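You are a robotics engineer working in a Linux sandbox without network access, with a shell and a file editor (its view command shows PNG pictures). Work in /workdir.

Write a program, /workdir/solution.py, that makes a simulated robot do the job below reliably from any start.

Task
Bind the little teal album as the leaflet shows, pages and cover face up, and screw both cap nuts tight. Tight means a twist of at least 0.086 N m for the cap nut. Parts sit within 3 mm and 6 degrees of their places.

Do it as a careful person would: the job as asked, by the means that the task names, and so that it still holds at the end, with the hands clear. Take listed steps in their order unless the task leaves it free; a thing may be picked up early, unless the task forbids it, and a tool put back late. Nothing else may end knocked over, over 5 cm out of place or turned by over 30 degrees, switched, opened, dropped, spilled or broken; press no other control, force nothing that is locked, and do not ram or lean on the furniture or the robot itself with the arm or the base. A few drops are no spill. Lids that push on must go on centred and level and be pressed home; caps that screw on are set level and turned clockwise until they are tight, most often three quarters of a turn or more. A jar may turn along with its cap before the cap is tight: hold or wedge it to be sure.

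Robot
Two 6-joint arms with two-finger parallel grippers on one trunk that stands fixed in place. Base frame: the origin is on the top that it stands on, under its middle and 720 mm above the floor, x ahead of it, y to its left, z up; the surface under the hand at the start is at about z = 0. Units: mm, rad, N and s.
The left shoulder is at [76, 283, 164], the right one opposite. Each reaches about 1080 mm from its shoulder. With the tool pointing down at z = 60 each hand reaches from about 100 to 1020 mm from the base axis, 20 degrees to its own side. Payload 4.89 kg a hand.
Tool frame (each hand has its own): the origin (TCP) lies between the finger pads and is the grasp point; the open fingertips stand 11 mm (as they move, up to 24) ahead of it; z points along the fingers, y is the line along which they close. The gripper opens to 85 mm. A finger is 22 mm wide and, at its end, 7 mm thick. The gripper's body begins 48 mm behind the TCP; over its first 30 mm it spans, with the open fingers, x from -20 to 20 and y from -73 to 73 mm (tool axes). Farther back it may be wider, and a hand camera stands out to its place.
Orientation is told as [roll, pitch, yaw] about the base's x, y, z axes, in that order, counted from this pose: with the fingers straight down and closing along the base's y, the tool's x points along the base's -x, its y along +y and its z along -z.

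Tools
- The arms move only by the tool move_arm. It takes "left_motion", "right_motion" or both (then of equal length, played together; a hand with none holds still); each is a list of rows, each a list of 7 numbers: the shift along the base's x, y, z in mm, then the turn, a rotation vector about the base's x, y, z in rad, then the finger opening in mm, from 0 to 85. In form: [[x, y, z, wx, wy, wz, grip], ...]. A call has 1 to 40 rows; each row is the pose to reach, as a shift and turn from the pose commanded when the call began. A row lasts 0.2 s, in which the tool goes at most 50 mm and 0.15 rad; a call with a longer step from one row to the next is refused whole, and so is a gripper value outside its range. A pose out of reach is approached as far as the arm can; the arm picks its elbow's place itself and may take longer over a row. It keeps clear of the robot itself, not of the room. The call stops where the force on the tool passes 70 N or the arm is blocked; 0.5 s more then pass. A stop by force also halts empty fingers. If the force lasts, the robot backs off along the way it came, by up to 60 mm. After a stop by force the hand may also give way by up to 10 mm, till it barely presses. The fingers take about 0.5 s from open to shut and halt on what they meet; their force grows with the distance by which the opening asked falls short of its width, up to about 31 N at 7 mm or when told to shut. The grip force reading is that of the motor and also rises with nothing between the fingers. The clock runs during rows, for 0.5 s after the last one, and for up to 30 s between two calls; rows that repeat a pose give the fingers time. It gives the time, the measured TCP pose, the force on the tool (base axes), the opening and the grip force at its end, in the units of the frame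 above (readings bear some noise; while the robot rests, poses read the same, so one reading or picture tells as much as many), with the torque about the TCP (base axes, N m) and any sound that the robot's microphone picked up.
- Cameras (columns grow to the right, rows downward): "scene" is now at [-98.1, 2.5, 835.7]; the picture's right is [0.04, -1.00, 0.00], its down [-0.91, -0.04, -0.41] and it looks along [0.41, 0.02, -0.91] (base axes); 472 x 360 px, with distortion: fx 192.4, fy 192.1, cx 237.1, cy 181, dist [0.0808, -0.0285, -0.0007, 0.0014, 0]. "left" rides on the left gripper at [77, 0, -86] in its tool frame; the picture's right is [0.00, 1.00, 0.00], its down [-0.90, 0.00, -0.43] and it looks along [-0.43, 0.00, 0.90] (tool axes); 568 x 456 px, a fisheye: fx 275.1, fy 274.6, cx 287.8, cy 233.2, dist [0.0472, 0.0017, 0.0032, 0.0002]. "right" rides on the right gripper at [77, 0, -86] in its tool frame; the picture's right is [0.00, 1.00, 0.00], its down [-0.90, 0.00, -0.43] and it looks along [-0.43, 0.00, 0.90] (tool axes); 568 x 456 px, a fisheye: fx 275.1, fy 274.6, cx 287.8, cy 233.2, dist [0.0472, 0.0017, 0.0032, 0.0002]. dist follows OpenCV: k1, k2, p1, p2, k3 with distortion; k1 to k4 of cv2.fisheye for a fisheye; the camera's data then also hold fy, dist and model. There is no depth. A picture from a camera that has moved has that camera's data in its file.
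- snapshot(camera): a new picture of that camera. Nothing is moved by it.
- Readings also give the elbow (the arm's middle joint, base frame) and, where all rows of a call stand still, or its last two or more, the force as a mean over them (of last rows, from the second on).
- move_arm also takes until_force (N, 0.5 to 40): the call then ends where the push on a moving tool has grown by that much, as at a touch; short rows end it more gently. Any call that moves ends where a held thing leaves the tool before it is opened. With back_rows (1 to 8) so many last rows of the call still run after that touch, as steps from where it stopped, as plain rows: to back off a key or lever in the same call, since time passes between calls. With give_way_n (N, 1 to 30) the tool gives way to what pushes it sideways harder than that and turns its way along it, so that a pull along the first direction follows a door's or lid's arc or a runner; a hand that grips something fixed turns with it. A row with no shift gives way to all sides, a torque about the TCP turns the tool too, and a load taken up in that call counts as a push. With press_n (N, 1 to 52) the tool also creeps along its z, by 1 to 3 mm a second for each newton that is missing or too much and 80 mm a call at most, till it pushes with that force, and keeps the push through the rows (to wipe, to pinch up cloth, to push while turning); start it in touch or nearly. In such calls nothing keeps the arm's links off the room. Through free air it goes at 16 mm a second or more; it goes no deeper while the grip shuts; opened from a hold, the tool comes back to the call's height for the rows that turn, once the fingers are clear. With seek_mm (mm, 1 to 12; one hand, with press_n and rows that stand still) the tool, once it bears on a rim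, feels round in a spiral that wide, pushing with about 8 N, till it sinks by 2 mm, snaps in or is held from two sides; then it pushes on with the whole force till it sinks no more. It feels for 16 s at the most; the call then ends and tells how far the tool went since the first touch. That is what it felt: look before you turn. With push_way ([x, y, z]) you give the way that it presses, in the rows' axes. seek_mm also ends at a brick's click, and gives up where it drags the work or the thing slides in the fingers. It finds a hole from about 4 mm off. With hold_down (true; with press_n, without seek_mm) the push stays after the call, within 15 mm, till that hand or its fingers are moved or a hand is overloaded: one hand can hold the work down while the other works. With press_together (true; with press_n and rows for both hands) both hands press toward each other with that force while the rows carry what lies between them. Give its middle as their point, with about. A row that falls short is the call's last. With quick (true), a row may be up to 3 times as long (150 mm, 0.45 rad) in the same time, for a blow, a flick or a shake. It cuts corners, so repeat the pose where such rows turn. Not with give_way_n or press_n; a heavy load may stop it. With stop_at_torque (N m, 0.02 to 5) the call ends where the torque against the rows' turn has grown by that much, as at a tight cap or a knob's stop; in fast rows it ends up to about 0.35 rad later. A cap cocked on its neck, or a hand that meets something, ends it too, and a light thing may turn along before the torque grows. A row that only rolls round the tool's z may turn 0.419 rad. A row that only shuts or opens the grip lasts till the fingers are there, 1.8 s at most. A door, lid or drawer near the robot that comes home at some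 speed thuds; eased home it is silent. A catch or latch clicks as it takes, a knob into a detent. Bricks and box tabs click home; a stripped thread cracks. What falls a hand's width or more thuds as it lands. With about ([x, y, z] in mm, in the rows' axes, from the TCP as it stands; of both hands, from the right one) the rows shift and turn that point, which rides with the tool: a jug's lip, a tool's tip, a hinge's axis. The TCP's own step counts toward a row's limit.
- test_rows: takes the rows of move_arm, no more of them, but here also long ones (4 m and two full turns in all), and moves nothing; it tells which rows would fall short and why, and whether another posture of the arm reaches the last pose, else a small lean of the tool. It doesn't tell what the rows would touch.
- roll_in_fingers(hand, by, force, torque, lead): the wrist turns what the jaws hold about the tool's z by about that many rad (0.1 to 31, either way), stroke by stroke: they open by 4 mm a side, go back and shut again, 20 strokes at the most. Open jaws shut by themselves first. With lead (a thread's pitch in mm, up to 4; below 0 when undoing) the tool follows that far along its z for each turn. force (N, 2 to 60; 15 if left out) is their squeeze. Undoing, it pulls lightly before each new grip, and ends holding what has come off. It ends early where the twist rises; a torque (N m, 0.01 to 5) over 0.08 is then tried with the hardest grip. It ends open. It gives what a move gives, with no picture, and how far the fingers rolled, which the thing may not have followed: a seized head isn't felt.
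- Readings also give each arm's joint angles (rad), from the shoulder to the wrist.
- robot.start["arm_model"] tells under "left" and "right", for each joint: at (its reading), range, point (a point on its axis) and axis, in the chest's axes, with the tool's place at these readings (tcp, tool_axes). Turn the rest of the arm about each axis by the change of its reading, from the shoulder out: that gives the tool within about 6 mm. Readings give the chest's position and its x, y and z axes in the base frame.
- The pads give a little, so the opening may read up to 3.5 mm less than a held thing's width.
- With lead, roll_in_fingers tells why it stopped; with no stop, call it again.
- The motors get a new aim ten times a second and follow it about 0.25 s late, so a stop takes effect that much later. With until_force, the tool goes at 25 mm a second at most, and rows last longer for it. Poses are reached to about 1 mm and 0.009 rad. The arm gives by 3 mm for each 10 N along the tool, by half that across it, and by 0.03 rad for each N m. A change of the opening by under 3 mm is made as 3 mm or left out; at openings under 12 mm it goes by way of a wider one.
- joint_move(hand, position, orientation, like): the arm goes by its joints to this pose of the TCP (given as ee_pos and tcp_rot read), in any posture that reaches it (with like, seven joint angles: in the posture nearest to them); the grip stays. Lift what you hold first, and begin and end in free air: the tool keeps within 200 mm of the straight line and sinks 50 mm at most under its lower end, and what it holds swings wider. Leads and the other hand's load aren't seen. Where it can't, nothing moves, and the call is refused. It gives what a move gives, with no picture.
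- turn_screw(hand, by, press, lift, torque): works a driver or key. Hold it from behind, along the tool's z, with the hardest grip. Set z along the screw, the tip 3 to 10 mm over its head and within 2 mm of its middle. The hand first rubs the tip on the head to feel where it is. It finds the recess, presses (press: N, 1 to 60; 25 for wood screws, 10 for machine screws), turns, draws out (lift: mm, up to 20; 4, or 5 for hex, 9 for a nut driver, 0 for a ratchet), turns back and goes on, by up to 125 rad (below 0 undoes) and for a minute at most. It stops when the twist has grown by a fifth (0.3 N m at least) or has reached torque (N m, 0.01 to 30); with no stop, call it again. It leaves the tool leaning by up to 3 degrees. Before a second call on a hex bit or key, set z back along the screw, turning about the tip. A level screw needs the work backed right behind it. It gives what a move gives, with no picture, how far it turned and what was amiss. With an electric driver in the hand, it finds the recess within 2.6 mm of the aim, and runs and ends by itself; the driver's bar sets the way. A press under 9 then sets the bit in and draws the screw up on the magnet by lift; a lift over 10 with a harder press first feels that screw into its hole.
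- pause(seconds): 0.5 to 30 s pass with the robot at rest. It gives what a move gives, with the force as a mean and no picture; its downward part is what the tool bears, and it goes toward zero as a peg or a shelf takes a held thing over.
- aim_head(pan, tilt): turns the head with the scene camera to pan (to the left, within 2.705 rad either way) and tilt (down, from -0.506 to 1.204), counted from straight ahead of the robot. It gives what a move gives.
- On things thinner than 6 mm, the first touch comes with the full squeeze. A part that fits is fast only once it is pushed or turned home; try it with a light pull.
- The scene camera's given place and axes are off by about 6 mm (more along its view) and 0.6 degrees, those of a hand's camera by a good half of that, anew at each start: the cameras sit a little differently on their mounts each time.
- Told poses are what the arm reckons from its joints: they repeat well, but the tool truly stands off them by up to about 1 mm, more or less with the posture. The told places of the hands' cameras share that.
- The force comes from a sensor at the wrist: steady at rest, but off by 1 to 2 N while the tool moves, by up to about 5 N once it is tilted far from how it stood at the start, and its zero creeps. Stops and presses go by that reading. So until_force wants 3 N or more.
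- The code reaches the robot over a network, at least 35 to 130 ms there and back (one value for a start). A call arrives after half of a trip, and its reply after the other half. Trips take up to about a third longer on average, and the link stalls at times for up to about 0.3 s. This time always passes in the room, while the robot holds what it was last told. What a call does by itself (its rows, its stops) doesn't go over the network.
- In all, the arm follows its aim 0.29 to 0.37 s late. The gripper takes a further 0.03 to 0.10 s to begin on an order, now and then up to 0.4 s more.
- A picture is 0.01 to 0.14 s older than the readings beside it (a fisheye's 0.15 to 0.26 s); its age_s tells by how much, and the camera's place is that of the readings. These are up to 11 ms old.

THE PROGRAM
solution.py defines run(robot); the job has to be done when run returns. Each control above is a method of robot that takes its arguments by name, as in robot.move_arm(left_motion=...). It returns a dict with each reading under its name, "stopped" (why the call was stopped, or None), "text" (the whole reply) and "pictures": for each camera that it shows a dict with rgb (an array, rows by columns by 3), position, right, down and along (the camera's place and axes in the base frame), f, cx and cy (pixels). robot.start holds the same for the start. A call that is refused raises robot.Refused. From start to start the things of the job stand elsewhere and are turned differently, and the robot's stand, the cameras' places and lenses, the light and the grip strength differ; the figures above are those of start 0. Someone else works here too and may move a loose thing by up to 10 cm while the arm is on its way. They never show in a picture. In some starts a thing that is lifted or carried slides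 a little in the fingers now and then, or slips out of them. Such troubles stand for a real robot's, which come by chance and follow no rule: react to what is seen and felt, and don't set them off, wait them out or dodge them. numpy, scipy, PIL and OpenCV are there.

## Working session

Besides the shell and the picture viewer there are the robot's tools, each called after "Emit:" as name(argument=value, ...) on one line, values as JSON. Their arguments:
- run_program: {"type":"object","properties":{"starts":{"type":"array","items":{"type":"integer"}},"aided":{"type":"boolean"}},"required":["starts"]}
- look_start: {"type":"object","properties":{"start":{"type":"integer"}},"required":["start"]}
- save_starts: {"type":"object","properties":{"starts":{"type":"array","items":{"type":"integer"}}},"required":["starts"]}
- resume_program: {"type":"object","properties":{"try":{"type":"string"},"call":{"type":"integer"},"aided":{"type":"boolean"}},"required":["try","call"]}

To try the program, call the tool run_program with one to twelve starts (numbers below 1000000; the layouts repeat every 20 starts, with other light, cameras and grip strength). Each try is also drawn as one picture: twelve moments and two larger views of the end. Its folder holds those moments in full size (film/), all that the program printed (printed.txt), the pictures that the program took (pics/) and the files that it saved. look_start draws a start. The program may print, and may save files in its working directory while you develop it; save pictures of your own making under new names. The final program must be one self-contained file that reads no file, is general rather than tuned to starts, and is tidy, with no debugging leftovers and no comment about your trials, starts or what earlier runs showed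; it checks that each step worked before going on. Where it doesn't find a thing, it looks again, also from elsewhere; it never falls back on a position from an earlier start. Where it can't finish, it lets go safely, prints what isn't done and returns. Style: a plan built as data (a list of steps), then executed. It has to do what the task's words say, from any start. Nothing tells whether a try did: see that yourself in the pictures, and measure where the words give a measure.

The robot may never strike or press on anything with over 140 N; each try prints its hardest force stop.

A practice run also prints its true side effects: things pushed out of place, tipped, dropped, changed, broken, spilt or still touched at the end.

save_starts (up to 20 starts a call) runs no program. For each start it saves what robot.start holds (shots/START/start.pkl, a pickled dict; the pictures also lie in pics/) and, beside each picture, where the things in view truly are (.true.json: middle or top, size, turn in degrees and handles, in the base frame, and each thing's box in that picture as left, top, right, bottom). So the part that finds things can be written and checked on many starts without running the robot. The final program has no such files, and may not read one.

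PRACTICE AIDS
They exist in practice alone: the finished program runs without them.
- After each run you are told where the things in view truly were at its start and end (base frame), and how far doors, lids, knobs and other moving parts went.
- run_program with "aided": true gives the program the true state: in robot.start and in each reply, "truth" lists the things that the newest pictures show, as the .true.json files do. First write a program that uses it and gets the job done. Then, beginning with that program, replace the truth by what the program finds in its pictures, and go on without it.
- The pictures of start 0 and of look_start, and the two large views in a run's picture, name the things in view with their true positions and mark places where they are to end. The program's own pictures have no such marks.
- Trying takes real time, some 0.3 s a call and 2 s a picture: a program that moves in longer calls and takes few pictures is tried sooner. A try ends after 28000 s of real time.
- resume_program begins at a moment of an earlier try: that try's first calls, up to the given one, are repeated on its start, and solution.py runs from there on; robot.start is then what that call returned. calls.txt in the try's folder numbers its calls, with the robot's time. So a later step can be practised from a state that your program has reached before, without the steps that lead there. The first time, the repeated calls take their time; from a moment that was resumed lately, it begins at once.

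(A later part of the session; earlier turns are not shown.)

Emit:
run_program(starts=[32,37,45,51,52,57,58,59,67,98], aided=true)

```text
start 32: the program ran to its end; ended at 1602 s after 779 calls; force stops 0; side effects: none; picture: runs/050_start32/film.png
truly, at the start (base frame, mm): yellow album page middle [417.0, -188.0, 19.0], turned -97.0 degrees; spacer strip middle [219.0, 133.0, 7.0], turned -82.0 degrees; pink album page middle [436.0, 240.0, 14.0], turned -134.0 degrees; spacer strip middle [371.0, -482.0, 8.0], turned 7.0 degrees; cream album page middle [391.0, 46.0, 16.0], turned -90.0 degrees; front cover middle [290.0, -395.0, 18.0], turned -88.0 degrees; cap nut middle [325.0, 80.0, 12.0], turned 2.0 degrees; cap nut middle [247.0, -40.0, 12.0], turned 107.0 degrees; album leaflet middle [570.0, -65.0, 133.0], turned -90.0 degrees; album project board middle [340.0, -65.0, 8.0], turned -90.0 degrees; iron heat dial middle [820.0, 45.0, 238.0], turned to 0.0 degrees (shut 0.0, open 270.0); iron middle [820.0, 60.0, 235.0], turned -90.0 degrees; back cover middle [300.0, -65.0, 20.0], turned -90.0 degrees; quilt square middle [818.0, -382.0, 160.0], its own corners [[973.0, -210.0, 160.0], [669.0, -228.0, 163.0], [674.0, -534.0, 161.0], [977.0, -518.0, 167.0]], 100% lying open; ironing board middle [820.0, -350.0, -281.0], turned -90.0 degrees
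truly, at the end (base frame, mm): yellow album page middle [301.0, -65.0, 12.0], turned -90.0 degrees; spacer strip middle [343.0, -64.0, 9.0], turned -90.0 degrees; pink album page middle [301.0, -65.0, 17.0], turned -90.0 degrees; cream album page middle [391.0, 45.0, 16.0], turned -90.0 degrees; front cover middle [290.0, -395.0, 18.0], turned -88.0 degrees; cap nut middle [325.0, 80.0, 12.0], turned 2.0 degrees; cap nut middle [247.0, -40.0, 12.0], turned 107.0 degrees; album leaflet middle [570.0, -65.0, 133.0], turned -90.0 degrees
truly, parts that move: iron heat dial turns from 0 (shut) to 270 (open) degrees: 0 at the start, 0 to 0 on the way, 0 at the end
Setback: the yellow page did not stay on the posts
Setback: the yellow page had to be pushed clear first
Setback: the yellow page had to be pushed clear first
Setback: the yellow page had to be taken off the album first
Setback: the spacer strip did not stay on the posts
Setback: the spacer strip does not lie down on the stack
Setback: the fingers did not take hold of the spacer strip
Setback: the pink page did not stay on the posts
Setback: the spacer strip had to be pushed clear first
Setback: the pink page had to be pushed clear first
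Setback: the pink page had to be taken off the album first
Setback: the spacer strip had to be pushed clear first
Setback: the spacer strip had to be pushed clear first
Setback: the fingers did not take hold of the spacer strip
Setback: the spacer strip had to be pushed clear first
Setback: the spacer strip had to be pushed clear first
Setback: the spacer strip had to be pushed clear first
Setback: there is no room to grasp the spacer strip
Setback: there is no room to grasp the spacer strip
Setback: there is no room to grasp the spacer strip
Setback: there is no room to grasp the spacer strip
Setback: there is no room to grasp the spacer strip
Setback: there is no room to grasp the spacer strip
Setback: there is no room to grasp the spacer strip
Setback: there is no room to grasp the spacer strip
Setback: there is no room to grasp the spacer strip
Setback: there is no room to grasp the spacer strip
Stopped: there is no room to grasp the spacer strip. Not done: thread the spacer strip onto the posts; thread the cream page onto the posts; thread the front cover onto the posts

start 37: the program ran to its end; ended at 1562 s after 886 calls; force stops 1, the hardest at 70 N; side effects: none; picture: runs/050_start37/film.png
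truly, at the start (base frame, mm): yellow album page middle [362.0, -238.0, 14.0], turned -29.0 degrees; spacer strip middle [409.0, 178.0, 8.0], turned 4.0 degrees; pink album page middle [426.0, 256.0, 15.0], turned 28.0 degrees; spacer strip middle [326.0, -436.0, 19.0], turned -118.0 degrees; cream album page middle [343.0, 91.0, 12.0], turned 63.0 degrees; front cover middle [290.0, -395.0, 18.0], turned -88.0 degrees; cap nut middle [228.0, 26.0, 12.0], turned -76.0 degrees; cap nut middle [213.0, -139.0, 9.0], turned -54.0 degrees; quilt square middle [818.0, -382.0, 160.0], its own corners [[973.0, -210.0, 160.0], [669.0, -228.0, 163.0], [674.0, -534.0, 161.0], [977.0, -518.0, 167.0]], 100% lying open; album leaflet middle [570.0, -65.0, 133.0], turned -90.0 degrees; ironing board middle [820.0, -350.0, -281.0], turned -90.0 degrees; iron heat dial middle [820.0, 45.0, 238.0], turned to 0.0 degrees (shut 0.0, open 270.0); iron middle [820.0, 60.0, 235.0], turned -90.0 degrees
truly, at the end (base frame, mm): yellow album page middle [302.0, -67.0, 11.0], turned -90.0 degrees; pink album page middle [301.0, -67.0, 16.0], turned -90.0 degrees; cream album page middle [301.0, -67.0, 20.0], turned -90.0 degrees; front cover middle [301.0, -67.0, 23.0], turned -90.0 degrees; cap nut middle [228.0, 25.0, 12.0], turned -76.0 degrees; cap nut middle [213.0, -140.0, 9.0], turned -56.0 degrees; album leaflet middle [570.0, -65.0, 133.0], turned -90.0 degrees
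truly, parts that move: iron heat dial turns from 0 (shut) to 270 (open) degrees: 0 at the start, 0 to 0 on the way, 0 at the end
Setback: the yellow page did not stay on the posts
Setback: the yellow page had to be pushed clear first
Setback: the fingers did not take hold of the yellow page
Setback: the yellow page had to be pushed clear first
Setback: the yellow page had to be taken off the album first
Setback: the spacer strip did not stay on the posts
Setback: the pink page did not stay on the posts
Setback: the pink page had to be pushed clear first
Setback: the pink page had to be taken off the album first
Setback: the spacer strip had to be pushed clear first
Setback: the spacer strip had to be pushed clear first
Setback: the spacer strip had to be pushed clear first
Setback: the spacer strip had to be pushed clear first
Setback: the spacer strip had to be pushed clear first
Setback: the spacer strip sits askew in the fingers
Setback: the spacer strip did not stay on the posts
Setback: the spacer strip had to be pushed clear first
Setback: the spacer strip had to be pushed clear first
Setback: the spacer strip sits askew in the fingers
Setback: the right hand was stopped: stopped in row 6 (right hand): the held thing left the tool; the commanded pose is now the measured one
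Setback: the cream page did not stay on the posts
Setback: the front cover did not stay on the posts
The album is bound.

start 45: the program ran to its end; ended at 1336 s after 833 calls; force stops 0; side effects: none; picture: runs/050_start45/film.png
truly, at the start (base frame, mm): yellow album page middle [409.0, -210.0, 16.0], turned -80.0 degrees; spacer strip middle [224.0, 64.0, 8.0], turned -27.0 degrees; pink album page middle [339.0, 293.0, 15.0], turned 71.0 degrees; spacer strip middle [310.0, -310.0, 17.0], turned 66.0 degrees; cream album page middle [350.0, 133.0, 14.0], turned 58.0 degrees; front cover middle [290.0, -395.0, 18.0], turned -88.0 degrees; cap nut middle [318.0, -251.0, 12.0], turned 58.0 degrees; cap nut middle [428.0, -379.0, 12.0], turned -35.0 degrees; album leaflet middle [570.0, -65.0, 133.0], turned -90.0 degrees; iron heat dial middle [820.0, 45.0, 238.0], turned to 0.0 degrees (shut 0.0, open 270.0); iron middle [820.0, 60.0, 235.0], turned -90.0 degrees; quilt square middle [818.0, -382.0, 160.0], its own corners [[973.0, -210.0, 160.0], [669.0, -228.0, 163.0], [674.0, -534.0, 161.0], [977.0, -518.0, 167.0]], 100% lying open; album project board middle [340.0, -65.0, 8.0], turned -90.0 degrees; ironing board middle [820.0, -350.0, -281.0], turned -90.0 degrees; back cover middle [300.0, -65.0, 20.0], turned -90.0 degrees
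truly, at the end (base frame, mm): yellow album page middle [301.0, -65.0, 11.0], turned -90.0 degrees; pink album page middle [300.0, -65.0, 16.0], turned -89.0 degrees; cream album page middle [300.0, -65.0, 20.0], turned -89.0 degrees; front cover middle [300.0, -66.0, 23.0], turned -90.0 degrees; cap nut middle [318.0, -251.0, 12.0], turned 58.0 degrees; cap nut middle [428.0, -379.0, 12.0], turned -35.0 degrees; album leaflet middle [570.0, -65.0, 133.0], turned -90.0 degrees
truly, parts that move: iron heat dial turns from 0 (shut) to 270 (open) degrees: 0 at the start, 0 to 0 on the way, 0 at the end
Setback: the yellow page did not stay on the posts
Setback: the yellow page had to be pushed clear first
Setback: the yellow page had to be pushed clear first
Setback: the fingers did not take hold of the yellow page
Setback: the yellow page had to be pushed clear first
Setback: the yellow page had to be taken off the album first
Setback: the spacer strip did not stay on the posts
Setback: the pink page did not stay on the posts
Setback: the pink page had to be pushed clear first
Setback: the pink page had to be taken off the album first
Setback: the spacer strip did not stay on the posts
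Setback: the spacer strip had to be pushed clear first
Setback: the cream page did not stay on the posts
Setback: the fingers did not take hold of the cream page
Setback: the cream page had to be taken off the album first
Setback: the right hand was stopped: stopped in row 4 (right hand): the held thing left the tool; the commanded pose is now the measured one
Setback: the front cover did not stay on the posts
The album is bound.

start 51: the program ran to its end; ended at 1120 s after 751 calls; force stops 0; side effects: none; picture: runs/050_start51/film.png
truly, at the start (base frame, mm): yellow album page middle [380.0, -203.0, 16.0], turned -11.0 degrees; spacer strip middle [243.0, 99.0, 8.0], turned -15.0 degrees; pink album page middle [331.0, 245.0, 14.0], turned -164.0 degrees; spacer strip middle [426.0, -344.0, 13.0], turned 96.0 degrees; cream album page middle [397.0, 56.0, 17.0], turned -116.0 degrees; front cover middle [290.0, -395.0, 18.0], turned -88.0 degrees; cap nut middle [275.0, -289.0, 12.0], turned -147.0 degrees; cap nut middle [445.0, -422.0, 12.0], turned -53.0 degrees; quilt square middle [818.0, -382.0, 160.0], its own corners [[973.0, -210.0, 160.0], [669.0, -228.0, 163.0], [674.0, -534.0, 161.0], [977.0, -518.0, 167.0]], 100% lying open; ironing board middle [820.0, -350.0, -281.0], turned -90.0 degrees; iron heat dial middle [820.0, 45.0, 238.0], turned to 0.0 degrees (shut 0.0, open 270.0); album leaflet middle [570.0, -65.0, 133.0], turned -90.0 degrees; iron middle [820.0, 60.0, 235.0], turned -90.0 degrees; album project board middle [340.0, -65.0, 8.0], turned -90.0 degrees; back cover middle [300.0, -65.0, 20.0], turned -90.0 degrees
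truly, at the end (base frame, mm): yellow album page middle [301.0, -65.0, 11.0], turned -90.0 degrees; pink album page middle [301.0, -65.0, 16.0], turned -90.0 degrees; cream album page middle [301.0, -65.0, 20.0], turned -90.0 degrees; front cover middle [301.0, -65.0, 23.0], turned -90.0 degrees; cap nut middle [275.0, -289.0, 12.0], turned -147.0 degrees; cap nut middle [445.0, -422.0, 12.0], turned -53.0 degrees; album leaflet middle [570.0, -65.0, 133.0], turned -90.0 degrees
truly, parts that move: iron heat dial turns from 0 (shut) to 270 (open) degrees: 0 at the start, 0 to 0 on the way, 0 at the end
Setback: the yellow page did not stay on the posts
Setback: the yellow page slipped out of the fingers
Setback: the spacer strip did not stay on the posts
Setback: the spacer strip slipped out of the fingers
Setback: the pink page sits askew in the fingers
Setback: the pink page did not stay on the posts
Setback: the spacer strip had to be pushed clear first
Setback: the spacer strip sits askew in the fingers
Setback: the spacer strip did not stay on the posts
Setback: the spacer strip had to be pushed clear first
Setback: the spacer strip sits askew in the fingers
Setback: the cream page did not stay on the posts
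Setback: the fingers did not take hold of the cream page
Setback: the cream page is no longer where it was
Setback: the cream page had to be taken off the album first
Setback: the front cover did not stay on the posts
The album is bound.

start 52: the program ran to its end; ended at 1364 s after 607 calls; force stops 0; side effects: none; picture: runs/050_start52/film.png
truly, at the start (base frame, mm): yellow album page middle [417.0, -188.0, 19.0], turned -97.0 degrees; spacer strip middle [219.0, 133.0, 7.0], turned -82.0 degrees; pink album page middle [436.0, 240.0, 14.0], turned -134.0 degrees; spacer strip middle [371.0, -482.0, 8.0], turned 7.0 degrees; cream album page middle [391.0, 46.0, 16.0], turned -90.0 degrees; front cover middle [290.0, -395.0, 18.0], turned -88.0 degrees; cap nut middle [325.0, 80.0, 12.0], turned 2.0 degrees; cap nut middle [247.0, -40.0, 12.0], turned 107.0 degrees; album leaflet middle [570.0, -65.0, 133.0], turned -90.0 degrees; iron heat dial middle [820.0, 45.0, 238.0], turned to 0.0 degrees (shut 0.0, open 270.0); iron middle [820.0, 60.0, 235.0], turned -90.0 degrees; album project board middle [340.0, -65.0, 8.0], turned -90.0 degrees; quilt square middle [818.0, -382.0, 160.0], its own corners [[973.0, -210.0, 160.0], [669.0, -227.0, 163.0], [674.0, -534.0, 161.0], [977.0, -518.0, 167.0]], 100% lying open; back cover middle [300.0, -65.0, 20.0], turned -90.0 degrees; ironing board middle [820.0, -350.0, -281.0], turned -90.0 degrees
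truly, at the end (base frame, mm): yellow album page middle [300.0, -68.0, 12.0], turned -90.0 degrees; spacer strip middle [342.0, -64.0, 9.0], turned -90.0 degrees; pink album page middle [301.0, -68.0, 17.0], turned -90.0 degrees; cream album page middle [391.0, 44.0, 16.0], turned -90.0 degrees; front cover middle [290.0, -396.0, 18.0], turned -88.0 degrees; cap nut middle [325.0, 79.0, 12.0], turned 2.0 degrees; cap nut middle [247.0, -41.0, 12.0], turned 107.0 degrees; album leaflet middle [570.0, -65.0, 133.0], turned -90.0 degrees
truly, parts that move: iron heat dial turns from 0 (shut) to 270 (open) degrees: 0 at the start, 0 to 0 on the way, 0 at the end
Setback: the yellow page did not stay on the posts
Setback: the yellow page had to be pushed clear first
Setback: the yellow page had to be taken off the album first
Setback: the spacer strip did not stay on the posts
Setback: the pink page did not stay on the posts
Setback: the pink page had to be pushed clear first
Setback: the pink page had to be taken off the album first
Setback: the spacer strip had to be pushed clear first
Setback: the spacer strip had to be pushed clear first
Setback: the spacer strip had to be pushed clear first
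Setback: the spacer strip had to be pushed clear first
Setback: the spacer strip had to be pushed clear first
Setback: there is no room to grasp the spacer strip
Setback: there is no room to grasp the spacer strip
Setback: there is no room to grasp the spacer strip
Setback: there is no room to grasp the spacer strip
Setback: there is no room to grasp the spacer strip
Setback: there is no room to grasp the spacer strip
Setback: there is no room to grasp the spacer strip
Setback: there is no room to grasp the spacer strip
Setback: there is no room to grasp the spacer strip
Setback: there is no room to grasp the spacer strip
Setback: there is no room to grasp the spacer strip
Stopped: there is no room to grasp the spacer strip. Not done: thread the spacer strip onto the posts; thread the cream page onto the posts; thread the front cover onto the posts

start 57: the program ran to its end; ended at 2200 s after 1270 calls; force stops 0; side effects: none; picture: runs/050_start57/film.png
truly, at the start (base frame, mm): yellow album page middle [362.0, -238.0, 14.0], turned -29.0 degrees; spacer strip middle [409.0, 178.0, 8.0], turned 4.0 degrees; pink album page middle [426.0, 256.0, 15.0], turned 28.0 degrees; spacer strip middle [326.0, -436.0, 19.0], turned -118.0 degrees; cream album page middle [343.0, 91.0, 12.0], turned 63.0 degrees; front cover middle [290.0, -395.0, 18.0], turned -88.0 degrees; cap nut middle [228.0, 26.0, 12.0], turned -76.0 degrees; cap nut middle [213.0, -139.0, 9.0], turned -54.0 degrees; album leaflet middle [570.0, -65.0, 133.0], turned -90.0 degrees; iron heat dial middle [820.0, 45.0, 238.0], turned to 0.0 degrees (shut 0.0, open 270.0); quilt square middle [818.0, -382.0, 160.0], its own corners [[973.0, -210.0, 160.0], [669.0,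 -228.0, 163.0], [674.0, -534.0, 161.0], [977.0, -518.0, 167.0]], 100% lying open; iron middle [820.0, 60.0, 235.0], turned -90.0 degrees; ironing board middle [820.0, -350.0, -281.0], turned -90.0 degrees; album project board middle [340.0, -65.0, 8.0], turned -90.0 degrees; back cover middle [300.0, -65.0, 20.0], turned -90.0 degrees
truly, at the end (base frame, mm): yellow album page middle [300.0, -63.0, 12.0], turned -90.0 degrees; spacer strip middle [318.0, -63.0, 31.0], turned -90.0 degrees; pink album page middle [302.0, -62.0, 17.0], turned -90.0 degrees; cream album page middle [343.0, 92.0, 12.0], turned 63.0 degrees; front cover middle [290.0, -394.0, 18.0], turned -88.0 degrees; cap nut middle [228.0, 27.0, 12.0], turned -76.0 degrees; cap nut middle [213.0, -139.0, 9.0], turned -53.0 degrees; album leaflet middle [570.0, -65.0, 133.0], turned -90.0 degrees
truly, parts that move: iron heat dial turns from 0 (shut) to 270 (open) degrees: 0 at the start, 0 to 0 on the way, 0 at the end
Setback: the yellow page did not stay on the posts
Setback: the spacer strip sits askew in the fingers
Setback: the spacer strip did not stay on the posts
Setback: the pink page did not stay on the posts
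Setback: the pink page had to be pushed clear first
Setback: the pink page had to be taken off the album first
Setback: the spacer strip did not stay on the posts
Setback: the spacer strip had to be pushed clear first
Setback: the spacer strip had to be taken off the album first
Setback: the right hand was stopped: stopped in row 5 (right hand): the held thing left the tool; the commanded pose is now the measured one
Setback: no spacer strip is to be seen
Setback: no spacer strip is to be seen
Setback: no spacer strip is to be seen
Setback: no spacer strip is to be seen
Setback: no spacer strip is to be seen
Setback: no spacer strip is to be seen
Setback: no spacer strip is to be seen
Setback: no spacer strip is to be seen
Setback: no spacer strip is to be seen
Setback: no spacer strip is to be seen
Setback: no spacer strip is to be seen
Setback: no spacer strip is to be seen
Stopped: no spacer strip is to be seen. Not done: thread the spacer strip onto the posts; thread the cream page onto the posts; thread the front cover onto the posts

start 58: the program ran to its end; ended at 1076 s after 677 calls; force stops 0; side effects: none; picture: runs/050_start58/film.png
truly, at the start (base frame, mm): yellow album page middle [380.0, -216.0, 16.0], turned 48.0 degrees; spacer strip middle [251.0, 177.0, 12.0], turned -16.0 degrees; pink album page middle [468.0, 238.0, 8.0], turned 111.0 degrees; spacer strip middle [332.0, -360.0, 18.0], turned 144.0 degrees; cream album page middle [421.0, 76.0, 15.0], turned -94.0 degrees; front cover middle [290.0, -395.0, 18.0], turned -88.0 degrees; cap nut middle [324.0, 61.0, 12.0], turned -175.0 degrees; cap nut middle [245.0, -242.0, 12.0], turned -68.0 degrees; album leaflet middle [570.0, -65.0, 133.0], turned -90.0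 degrees; album project board middle [340.0, -65.0, 8.0], turned -90.0 degrees; iron heat dial middle [820.0, 45.0, 238.0], turned to 0.0 degrees (shut 0.0, open 270.0); iron middle [820.0, 60.0, 235.0], turned -90.0 degrees; back cover middle [300.0, -65.0, 20.0], turned -90.0 degrees; quilt square middle [818.0, -382.0, 160.0], its own corners [[973.0, -210.0, 160.0], [669.0, -228.0, 163.0], [674.0, -534.0, 161.0], [977.0, -518.0, 167.0]], 100% lying open; ironing board middle [820.0, -350.0, -281.0], turned -90.0 degrees
truly, at the end (base frame, mm): yellow album page middle [301.0, -66.0, 11.0], turned -90.0 degrees; pink album page middle [301.0, -66.0, 16.0], turned -91.0 degrees; cream album page middle [301.0, -66.0, 20.0], turned -90.0 degrees; front cover middle [301.0, -66.0, 23.0], turned -90.0 degrees; cap nut middle [324.0, 61.0, 12.0], turned -175.0 degrees; cap nut middle [245.0, -243.0, 12.0], turned -68.0 degrees; album leaflet middle [570.0, -65.0, 133.0], turned -90.0 degrees
truly, parts that move: iron heat dial turns from 0 (shut) to 270 (open) degrees: 0 at the start, 0 to 0 on the way, 0 at the end
Setback: the yellow page did not stay on the posts
Setback: the yellow page had to be pushed clear first
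Setback: the fingers did not take hold of the yellow page
Setback: the yellow page had to be pushed clear first
Setback: the spacer strip did not stay on the posts
Setback: the pink page did not stay on the posts
Setback: the spacer strip had to be pushed clear first
Setback: the spacer strip sits askew in the fingers
Setback: the spacer strip did not stay on the posts
Setback: the spacer strip had to be pushed clear first
Setback: the spacer strip sits askew in the fingers
Setback: the cream page did not stay on the posts
Setback: the front cover did not stay on the posts
Setback: the front cover sits askew in the fingers
The album is bound.

start 59: the program ran to its end; ended at 1354 s after 842 calls; force stops 0; side effects: none; picture: runs/050_start59/film.png
truly, at the start (base frame, mm): yellow album page middle [404.0, -160.0, 16.0], turned -105.0 degrees; spacer strip middle [304.0, 158.0, 13.0], turned -116.0 degrees; pink album page middle [393.0, 299.0, 16.0], turned 102.0 degrees; spacer strip middle [444.0, -366.0, 8.0], turned -176.0 degrees; cream album page middle [374.0, 55.0, 17.0], turned 92.0 degrees; front cover middle [290.0, -395.0, 18.0], turned -88.0 degrees; cap nut middle [316.0, -196.0, 12.0], turned 135.0 degrees; cap nut middle [213.0, -267.0, 9.0], turned -146.0 degrees; quilt square middle [818.0, -382.0, 160.0], its own corners [[973.0, -210.0, 160.0], [669.0, -228.0, 163.0], [674.0, -534.0, 161.0], [977.0, -518.0, 167.0]], 100% lying open; ironing board middle [820.0, -350.0, -281.0], turned -90.0 degrees; album leaflet middle [570.0, -65.0, 133.0], turned -90.0 degrees; iron heat dial middle [820.0, 45.0, 238.0], turned to 0.0 degrees (shut 0.0, open 270.0); iron middle [820.0, 60.0, 235.0], turned -90.0 degrees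; album project board middle [340.0, -65.0, 8.0], turned -90.0 degrees; back cover middle [300.0, -65.0, 20.0], turned -90.0 degrees
truly, at the end (base frame, mm): yellow album page middle [300.0, -65.0, 11.0], turned -90.0 degrees; pink album page middle [300.0, -65.0, 16.0], turned -90.0 degrees; cream album page middle [300.0, -65.0, 20.0], turned -91.0 degrees; front cover middle [300.0, -65.0, 23.0], turned -90.0 degrees; cap nut middle [316.0, -196.0, 12.0], turned 135.0 degrees; cap nut middle [213.0, -267.0, 9.0], turned -145.0 degrees; album leaflet middle [570.0, -65.0, 133.0], turned -90.0 degrees
truly, parts that move: iron heat dial turns from 0 (shut) to 270 (open) degrees: 0 at the start, 0 to 0 on the way, 0 at the end
Setback: the yellow page did not stay on the posts
Setback: the right hand was stopped: stopped in row 6 (right hand): the held thing left the tool; the commanded pose is now the measured one
Setback: the spacer strip did not stay on the posts
Setback: the spacer strip had to be pushed clear first
Setback: the spacer strip had to be pushed clear first
Setback: the spacer strip sits askew in the fingers
Setback: the pink page did not stay on the posts
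Setback: the pink page had to be taken off the album first
Setback: the spacer strip had to be pushed clear first
Setback: the spacer strip sits askew in the fingers
Setback: the right hand was stopped: stopped in row 14 (right hand): the held thing left the tool; the commanded pose is now the measured one
Setback: the spacer strip did not stay on the posts
Setback: the spacer strip had to be pushed clear first
Setback: the spacer strip had to be pushed clear first
Setback: the spacer strip had to be pushed clear first
Setback: the spacer strip had to be pushed clear first
Setback: the spacer strip had to be pushed clear first
Setback: the spacer strip sits askew in the fingers
Setback: the cream page did not stay on the posts
Setback: the front cover did not stay on the posts
The album is bound.

start 67: the program ran to its end; ended at 1545 s after 633 calls; force stops 0; side effects: none; picture: runs/050_start67/film.png
truly, at the start (base frame, mm): yellow album page middle [372.0, -252.0, 18.0], turned 48.0 degrees; spacer strip middle [218.0, 126.0, 7.0], turned 26.0 degrees; pink album page middle [451.0, 314.0, 12.0], turned 3.0 degrees; spacer strip middle [430.0, -382.0, 8.0], turned 107.0 degrees; cream album page middle [384.0, 134.0, 13.0], turned 175.0 degrees; front cover middle [290.0, -395.0, 18.0], turned -88.0 degrees; cap nut middle [224.0, 46.0, 12.0], turned 38.0 degrees; cap nut middle [211.0, -224.0, 6.0], turned -56.0 degrees; album leaflet middle [570.0, -65.0, 133.0], turned -90.0 degrees; iron heat dial middle [820.0, 45.0, 238.0], turned to 0.0 degrees (shut 0.0, open 270.0); iron middle [820.0, 60.0, 235.0], turned -90.0 degrees; album project board middle [340.0, -65.0, 8.0], turned -90.0 degrees; back cover middle [300.0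, -65.0, 20.0], turned -90.0 degrees; quilt square middle [818.0, -382.0, 160.0], its own corners [[973.0, -210.0, 160.0], [669.0, -227.0, 163.0], [674.0, -534.0, 161.0], [977.0, -518.0, 167.0]], 100% lying open; ironing board middle [820.0, -350.0, -281.0], turned -90.0 degrees
truly, at the end (base frame, mm): yellow album page middle [301.0, -66.0, 12.0], turned -90.0 degrees; spacer strip middle [336.0, -71.0, 10.0], turned -90.0 degrees; pink album page middle [301.0, -65.0, 17.0], turned -90.0 degrees; cream album page middle [384.0, 134.0, 13.0], turned 175.0 degrees; front cover middle [290.0, -395.0, 18.0], turned -88.0 degrees; cap nut middle [224.0, 46.0, 12.0], turned 38.0 degrees; cap nut middle [211.0, -224.0, 6.0], turned -56.0 degrees; album leaflet middle [570.0, -65.0, 133.0], turned -90.0 degrees
truly, parts that move: iron heat dial turns from 0 (shut) to 270 (open) degrees: 0 at the start, 0 to 0 on the way, 0 at the end
Setback: the yellow page is no longer where it was
Setback: the yellow page did not stay on the posts
Setback: the yellow page had to be pushed clear first
Setback: the yellow page had to be pushed clear first
Setback: the fingers did not take hold of the yellow page
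Setback: the yellow page had to be pushed clear first
Setback: the fingers did not take hold of the yellow page
Setback: the yellow page had to be pushed clear first
Setback: the fingers did not take hold of the yellow page
Setback: the yellow page had to be taken off the album first
Setback: the spacer strip did not stay on the posts
Setback: the spacer strip had to be pushed clear first
Setback: the pink page did not stay on the posts
Setback: there is no room to grasp the spacer strip
Setback: there is no room to grasp the spacer strip
Setback: there is no room to grasp the spacer strip
Setback: there is no room to grasp the spacer strip
Setback: there is no room to grasp the spacer strip
Setback: there is no room to grasp the spacer strip
Setback: there is no room to grasp the spacer strip
Setback: there is no room to grasp the spacer strip
Setback: there is no room to grasp the spacer strip
Setback: there is no room to grasp the spacer strip
Setback: there is no room to grasp the spacer strip
Setback: there is no room to grasp the spacer strip
Setback: there is no room to grasp the spacer strip
Setback: there is no room to grasp the spacer strip
Setback: there is no room to grasp the spacer strip
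Setback: there is no room to grasp the spacer strip
Stopped: there is no room to grasp the spacer strip. Not done: thread the spacer strip onto the posts; thread the cream page onto the posts; thread the front cover onto the posts

start 98: the program ran to its end; ended at 965 s after 637 calls; force stops 0; side effects: none; picture: runs/050_start98/film.png
truly, at the start (base frame, mm): yellow album page middle [380.0, -216.0, 16.0], turned 48.0 degrees; spacer strip middle [251.0, 177.0, 12.0], turned -16.0 degrees; pink album page middle [468.0, 238.0, 8.0], turned 111.0 degrees; spacer strip middle [332.0, -360.0, 18.0], turned 144.0 degrees; cream album page middle [421.0, 76.0, 15.0], turned -94.0 degrees; front cover middle [290.0, -395.0, 18.0], turned -88.0 degrees; cap nut middle [324.0, 61.0, 12.0], turned -175.0 degrees; cap nut middle [245.0, -242.0, 12.0], turned -68.0 degrees; album leaflet middle [570.0, -65.0, 133.0], turned -90.0 degrees; album project board middle [340.0, -65.0, 8.0], turned -90.0 degrees; iron heat dial middle [820.0, 45.0, 238.0], turned to 0.0 degrees (shut 0.0, open 270.0); back cover middle [300.0, -65.0, 20.0], turned -90.0 degrees; quilt square middle [818.0, -382.0, 160.0], its own corners [[973.0, -210.0, 160.0], [669.0, -228.0, 163.0], [674.0, -534.0, 161.0], [977.0, -518.0, 167.0]], 100% lying open; ironing board middle [820.0, -350.0, -281.0], turned -90.0 degrees; iron middle [820.0, 60.0, 235.0], turned -90.0 degrees
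truly, at the end (base frame, mm): yellow album page middle [301.0, -65.0, 11.0], turned -91.0 degrees; pink album page middle [301.0, -65.0, 16.0], turned -90.0 degrees; cream album page middle [300.0, -65.0, 20.0], turned -91.0 degrees; front cover middle [300.0, -65.0, 23.0], turned -90.0 degrees; cap nut middle [324.0, 61.0, 12.0], turned -175.0 degrees; cap nut middle [245.0, -242.0, 12.0], turned -68.0 degrees; album leaflet middle [570.0, -65.0, 133.0], turned -90.0 degrees
truly, parts that move: iron heat dial turns from 0 (shut) to 270 (open) degrees: 0 at the start, 0 to 0 on the way, 0 at the end
Setback: the yellow page has moved
Setback: the yellow page did not stay on the posts
Setback: the yellow page had to be pushed clear first
Setback: the yellow page had to be taken off the album first
Setback: the spacer strip did not stay on the posts
Setback: the right hand was stopped: stopped in row 7 (right hand): the held thing left the tool; the commanded pose is now the measured one
Setback: the pink page did not stay on the posts
Setback: the pink page had to be pushed clear first
Setback: the pink page had to be taken off the album first
Setback: the spacer strip did not stay on the posts
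Setback: the cream page did not stay on the posts
Setback: the front cover did not stay on the posts
The album is bound.
```

```bash
cd /workdir; wc -l src/*.py; cat build.sh; cat dev/lg.sh; ls
```

```text
  231 src/10_geometry.py
  262 src/20_vision.py
  239 src/30_finding.py
  182 src/40_hand.py
  377 src/50_bench.py
  666 src/60_job.py
 1957 total
#!/bin/bash
# build.sh dev | final
cd /workdir
if [ "$1" = final ]; then cat src/*.py | grep -v '#DEV$' > solution.py; else cat src/*.py dev/hook.py > solution.py; fi
python3 -c "import ast;ast.parse(open('solution.py').read())" && wc -l solution.py
#!/bin/bash
# lg.sh run [from-pattern] : compact log
f=/workdir/runs/$1/log.txt
if [ -n "$2" ]; then sed -n "/$2/,\$p" $f; else cat $f; fi | sed -E 's/ +/ /g; s/\[ /[/g; s/ \]/]/g; s/stopped in row ([0-9]+) \((left|right) hand\): the force on the tool changed by as mu?c?h? /TOUCH /' | cut -c1-${3:-190}
a.png
b.png
build.sh
c.png
dev
lay.py
m.png
m1.png
m2.png
pics
runs
shots
solution.py
src
start0
```

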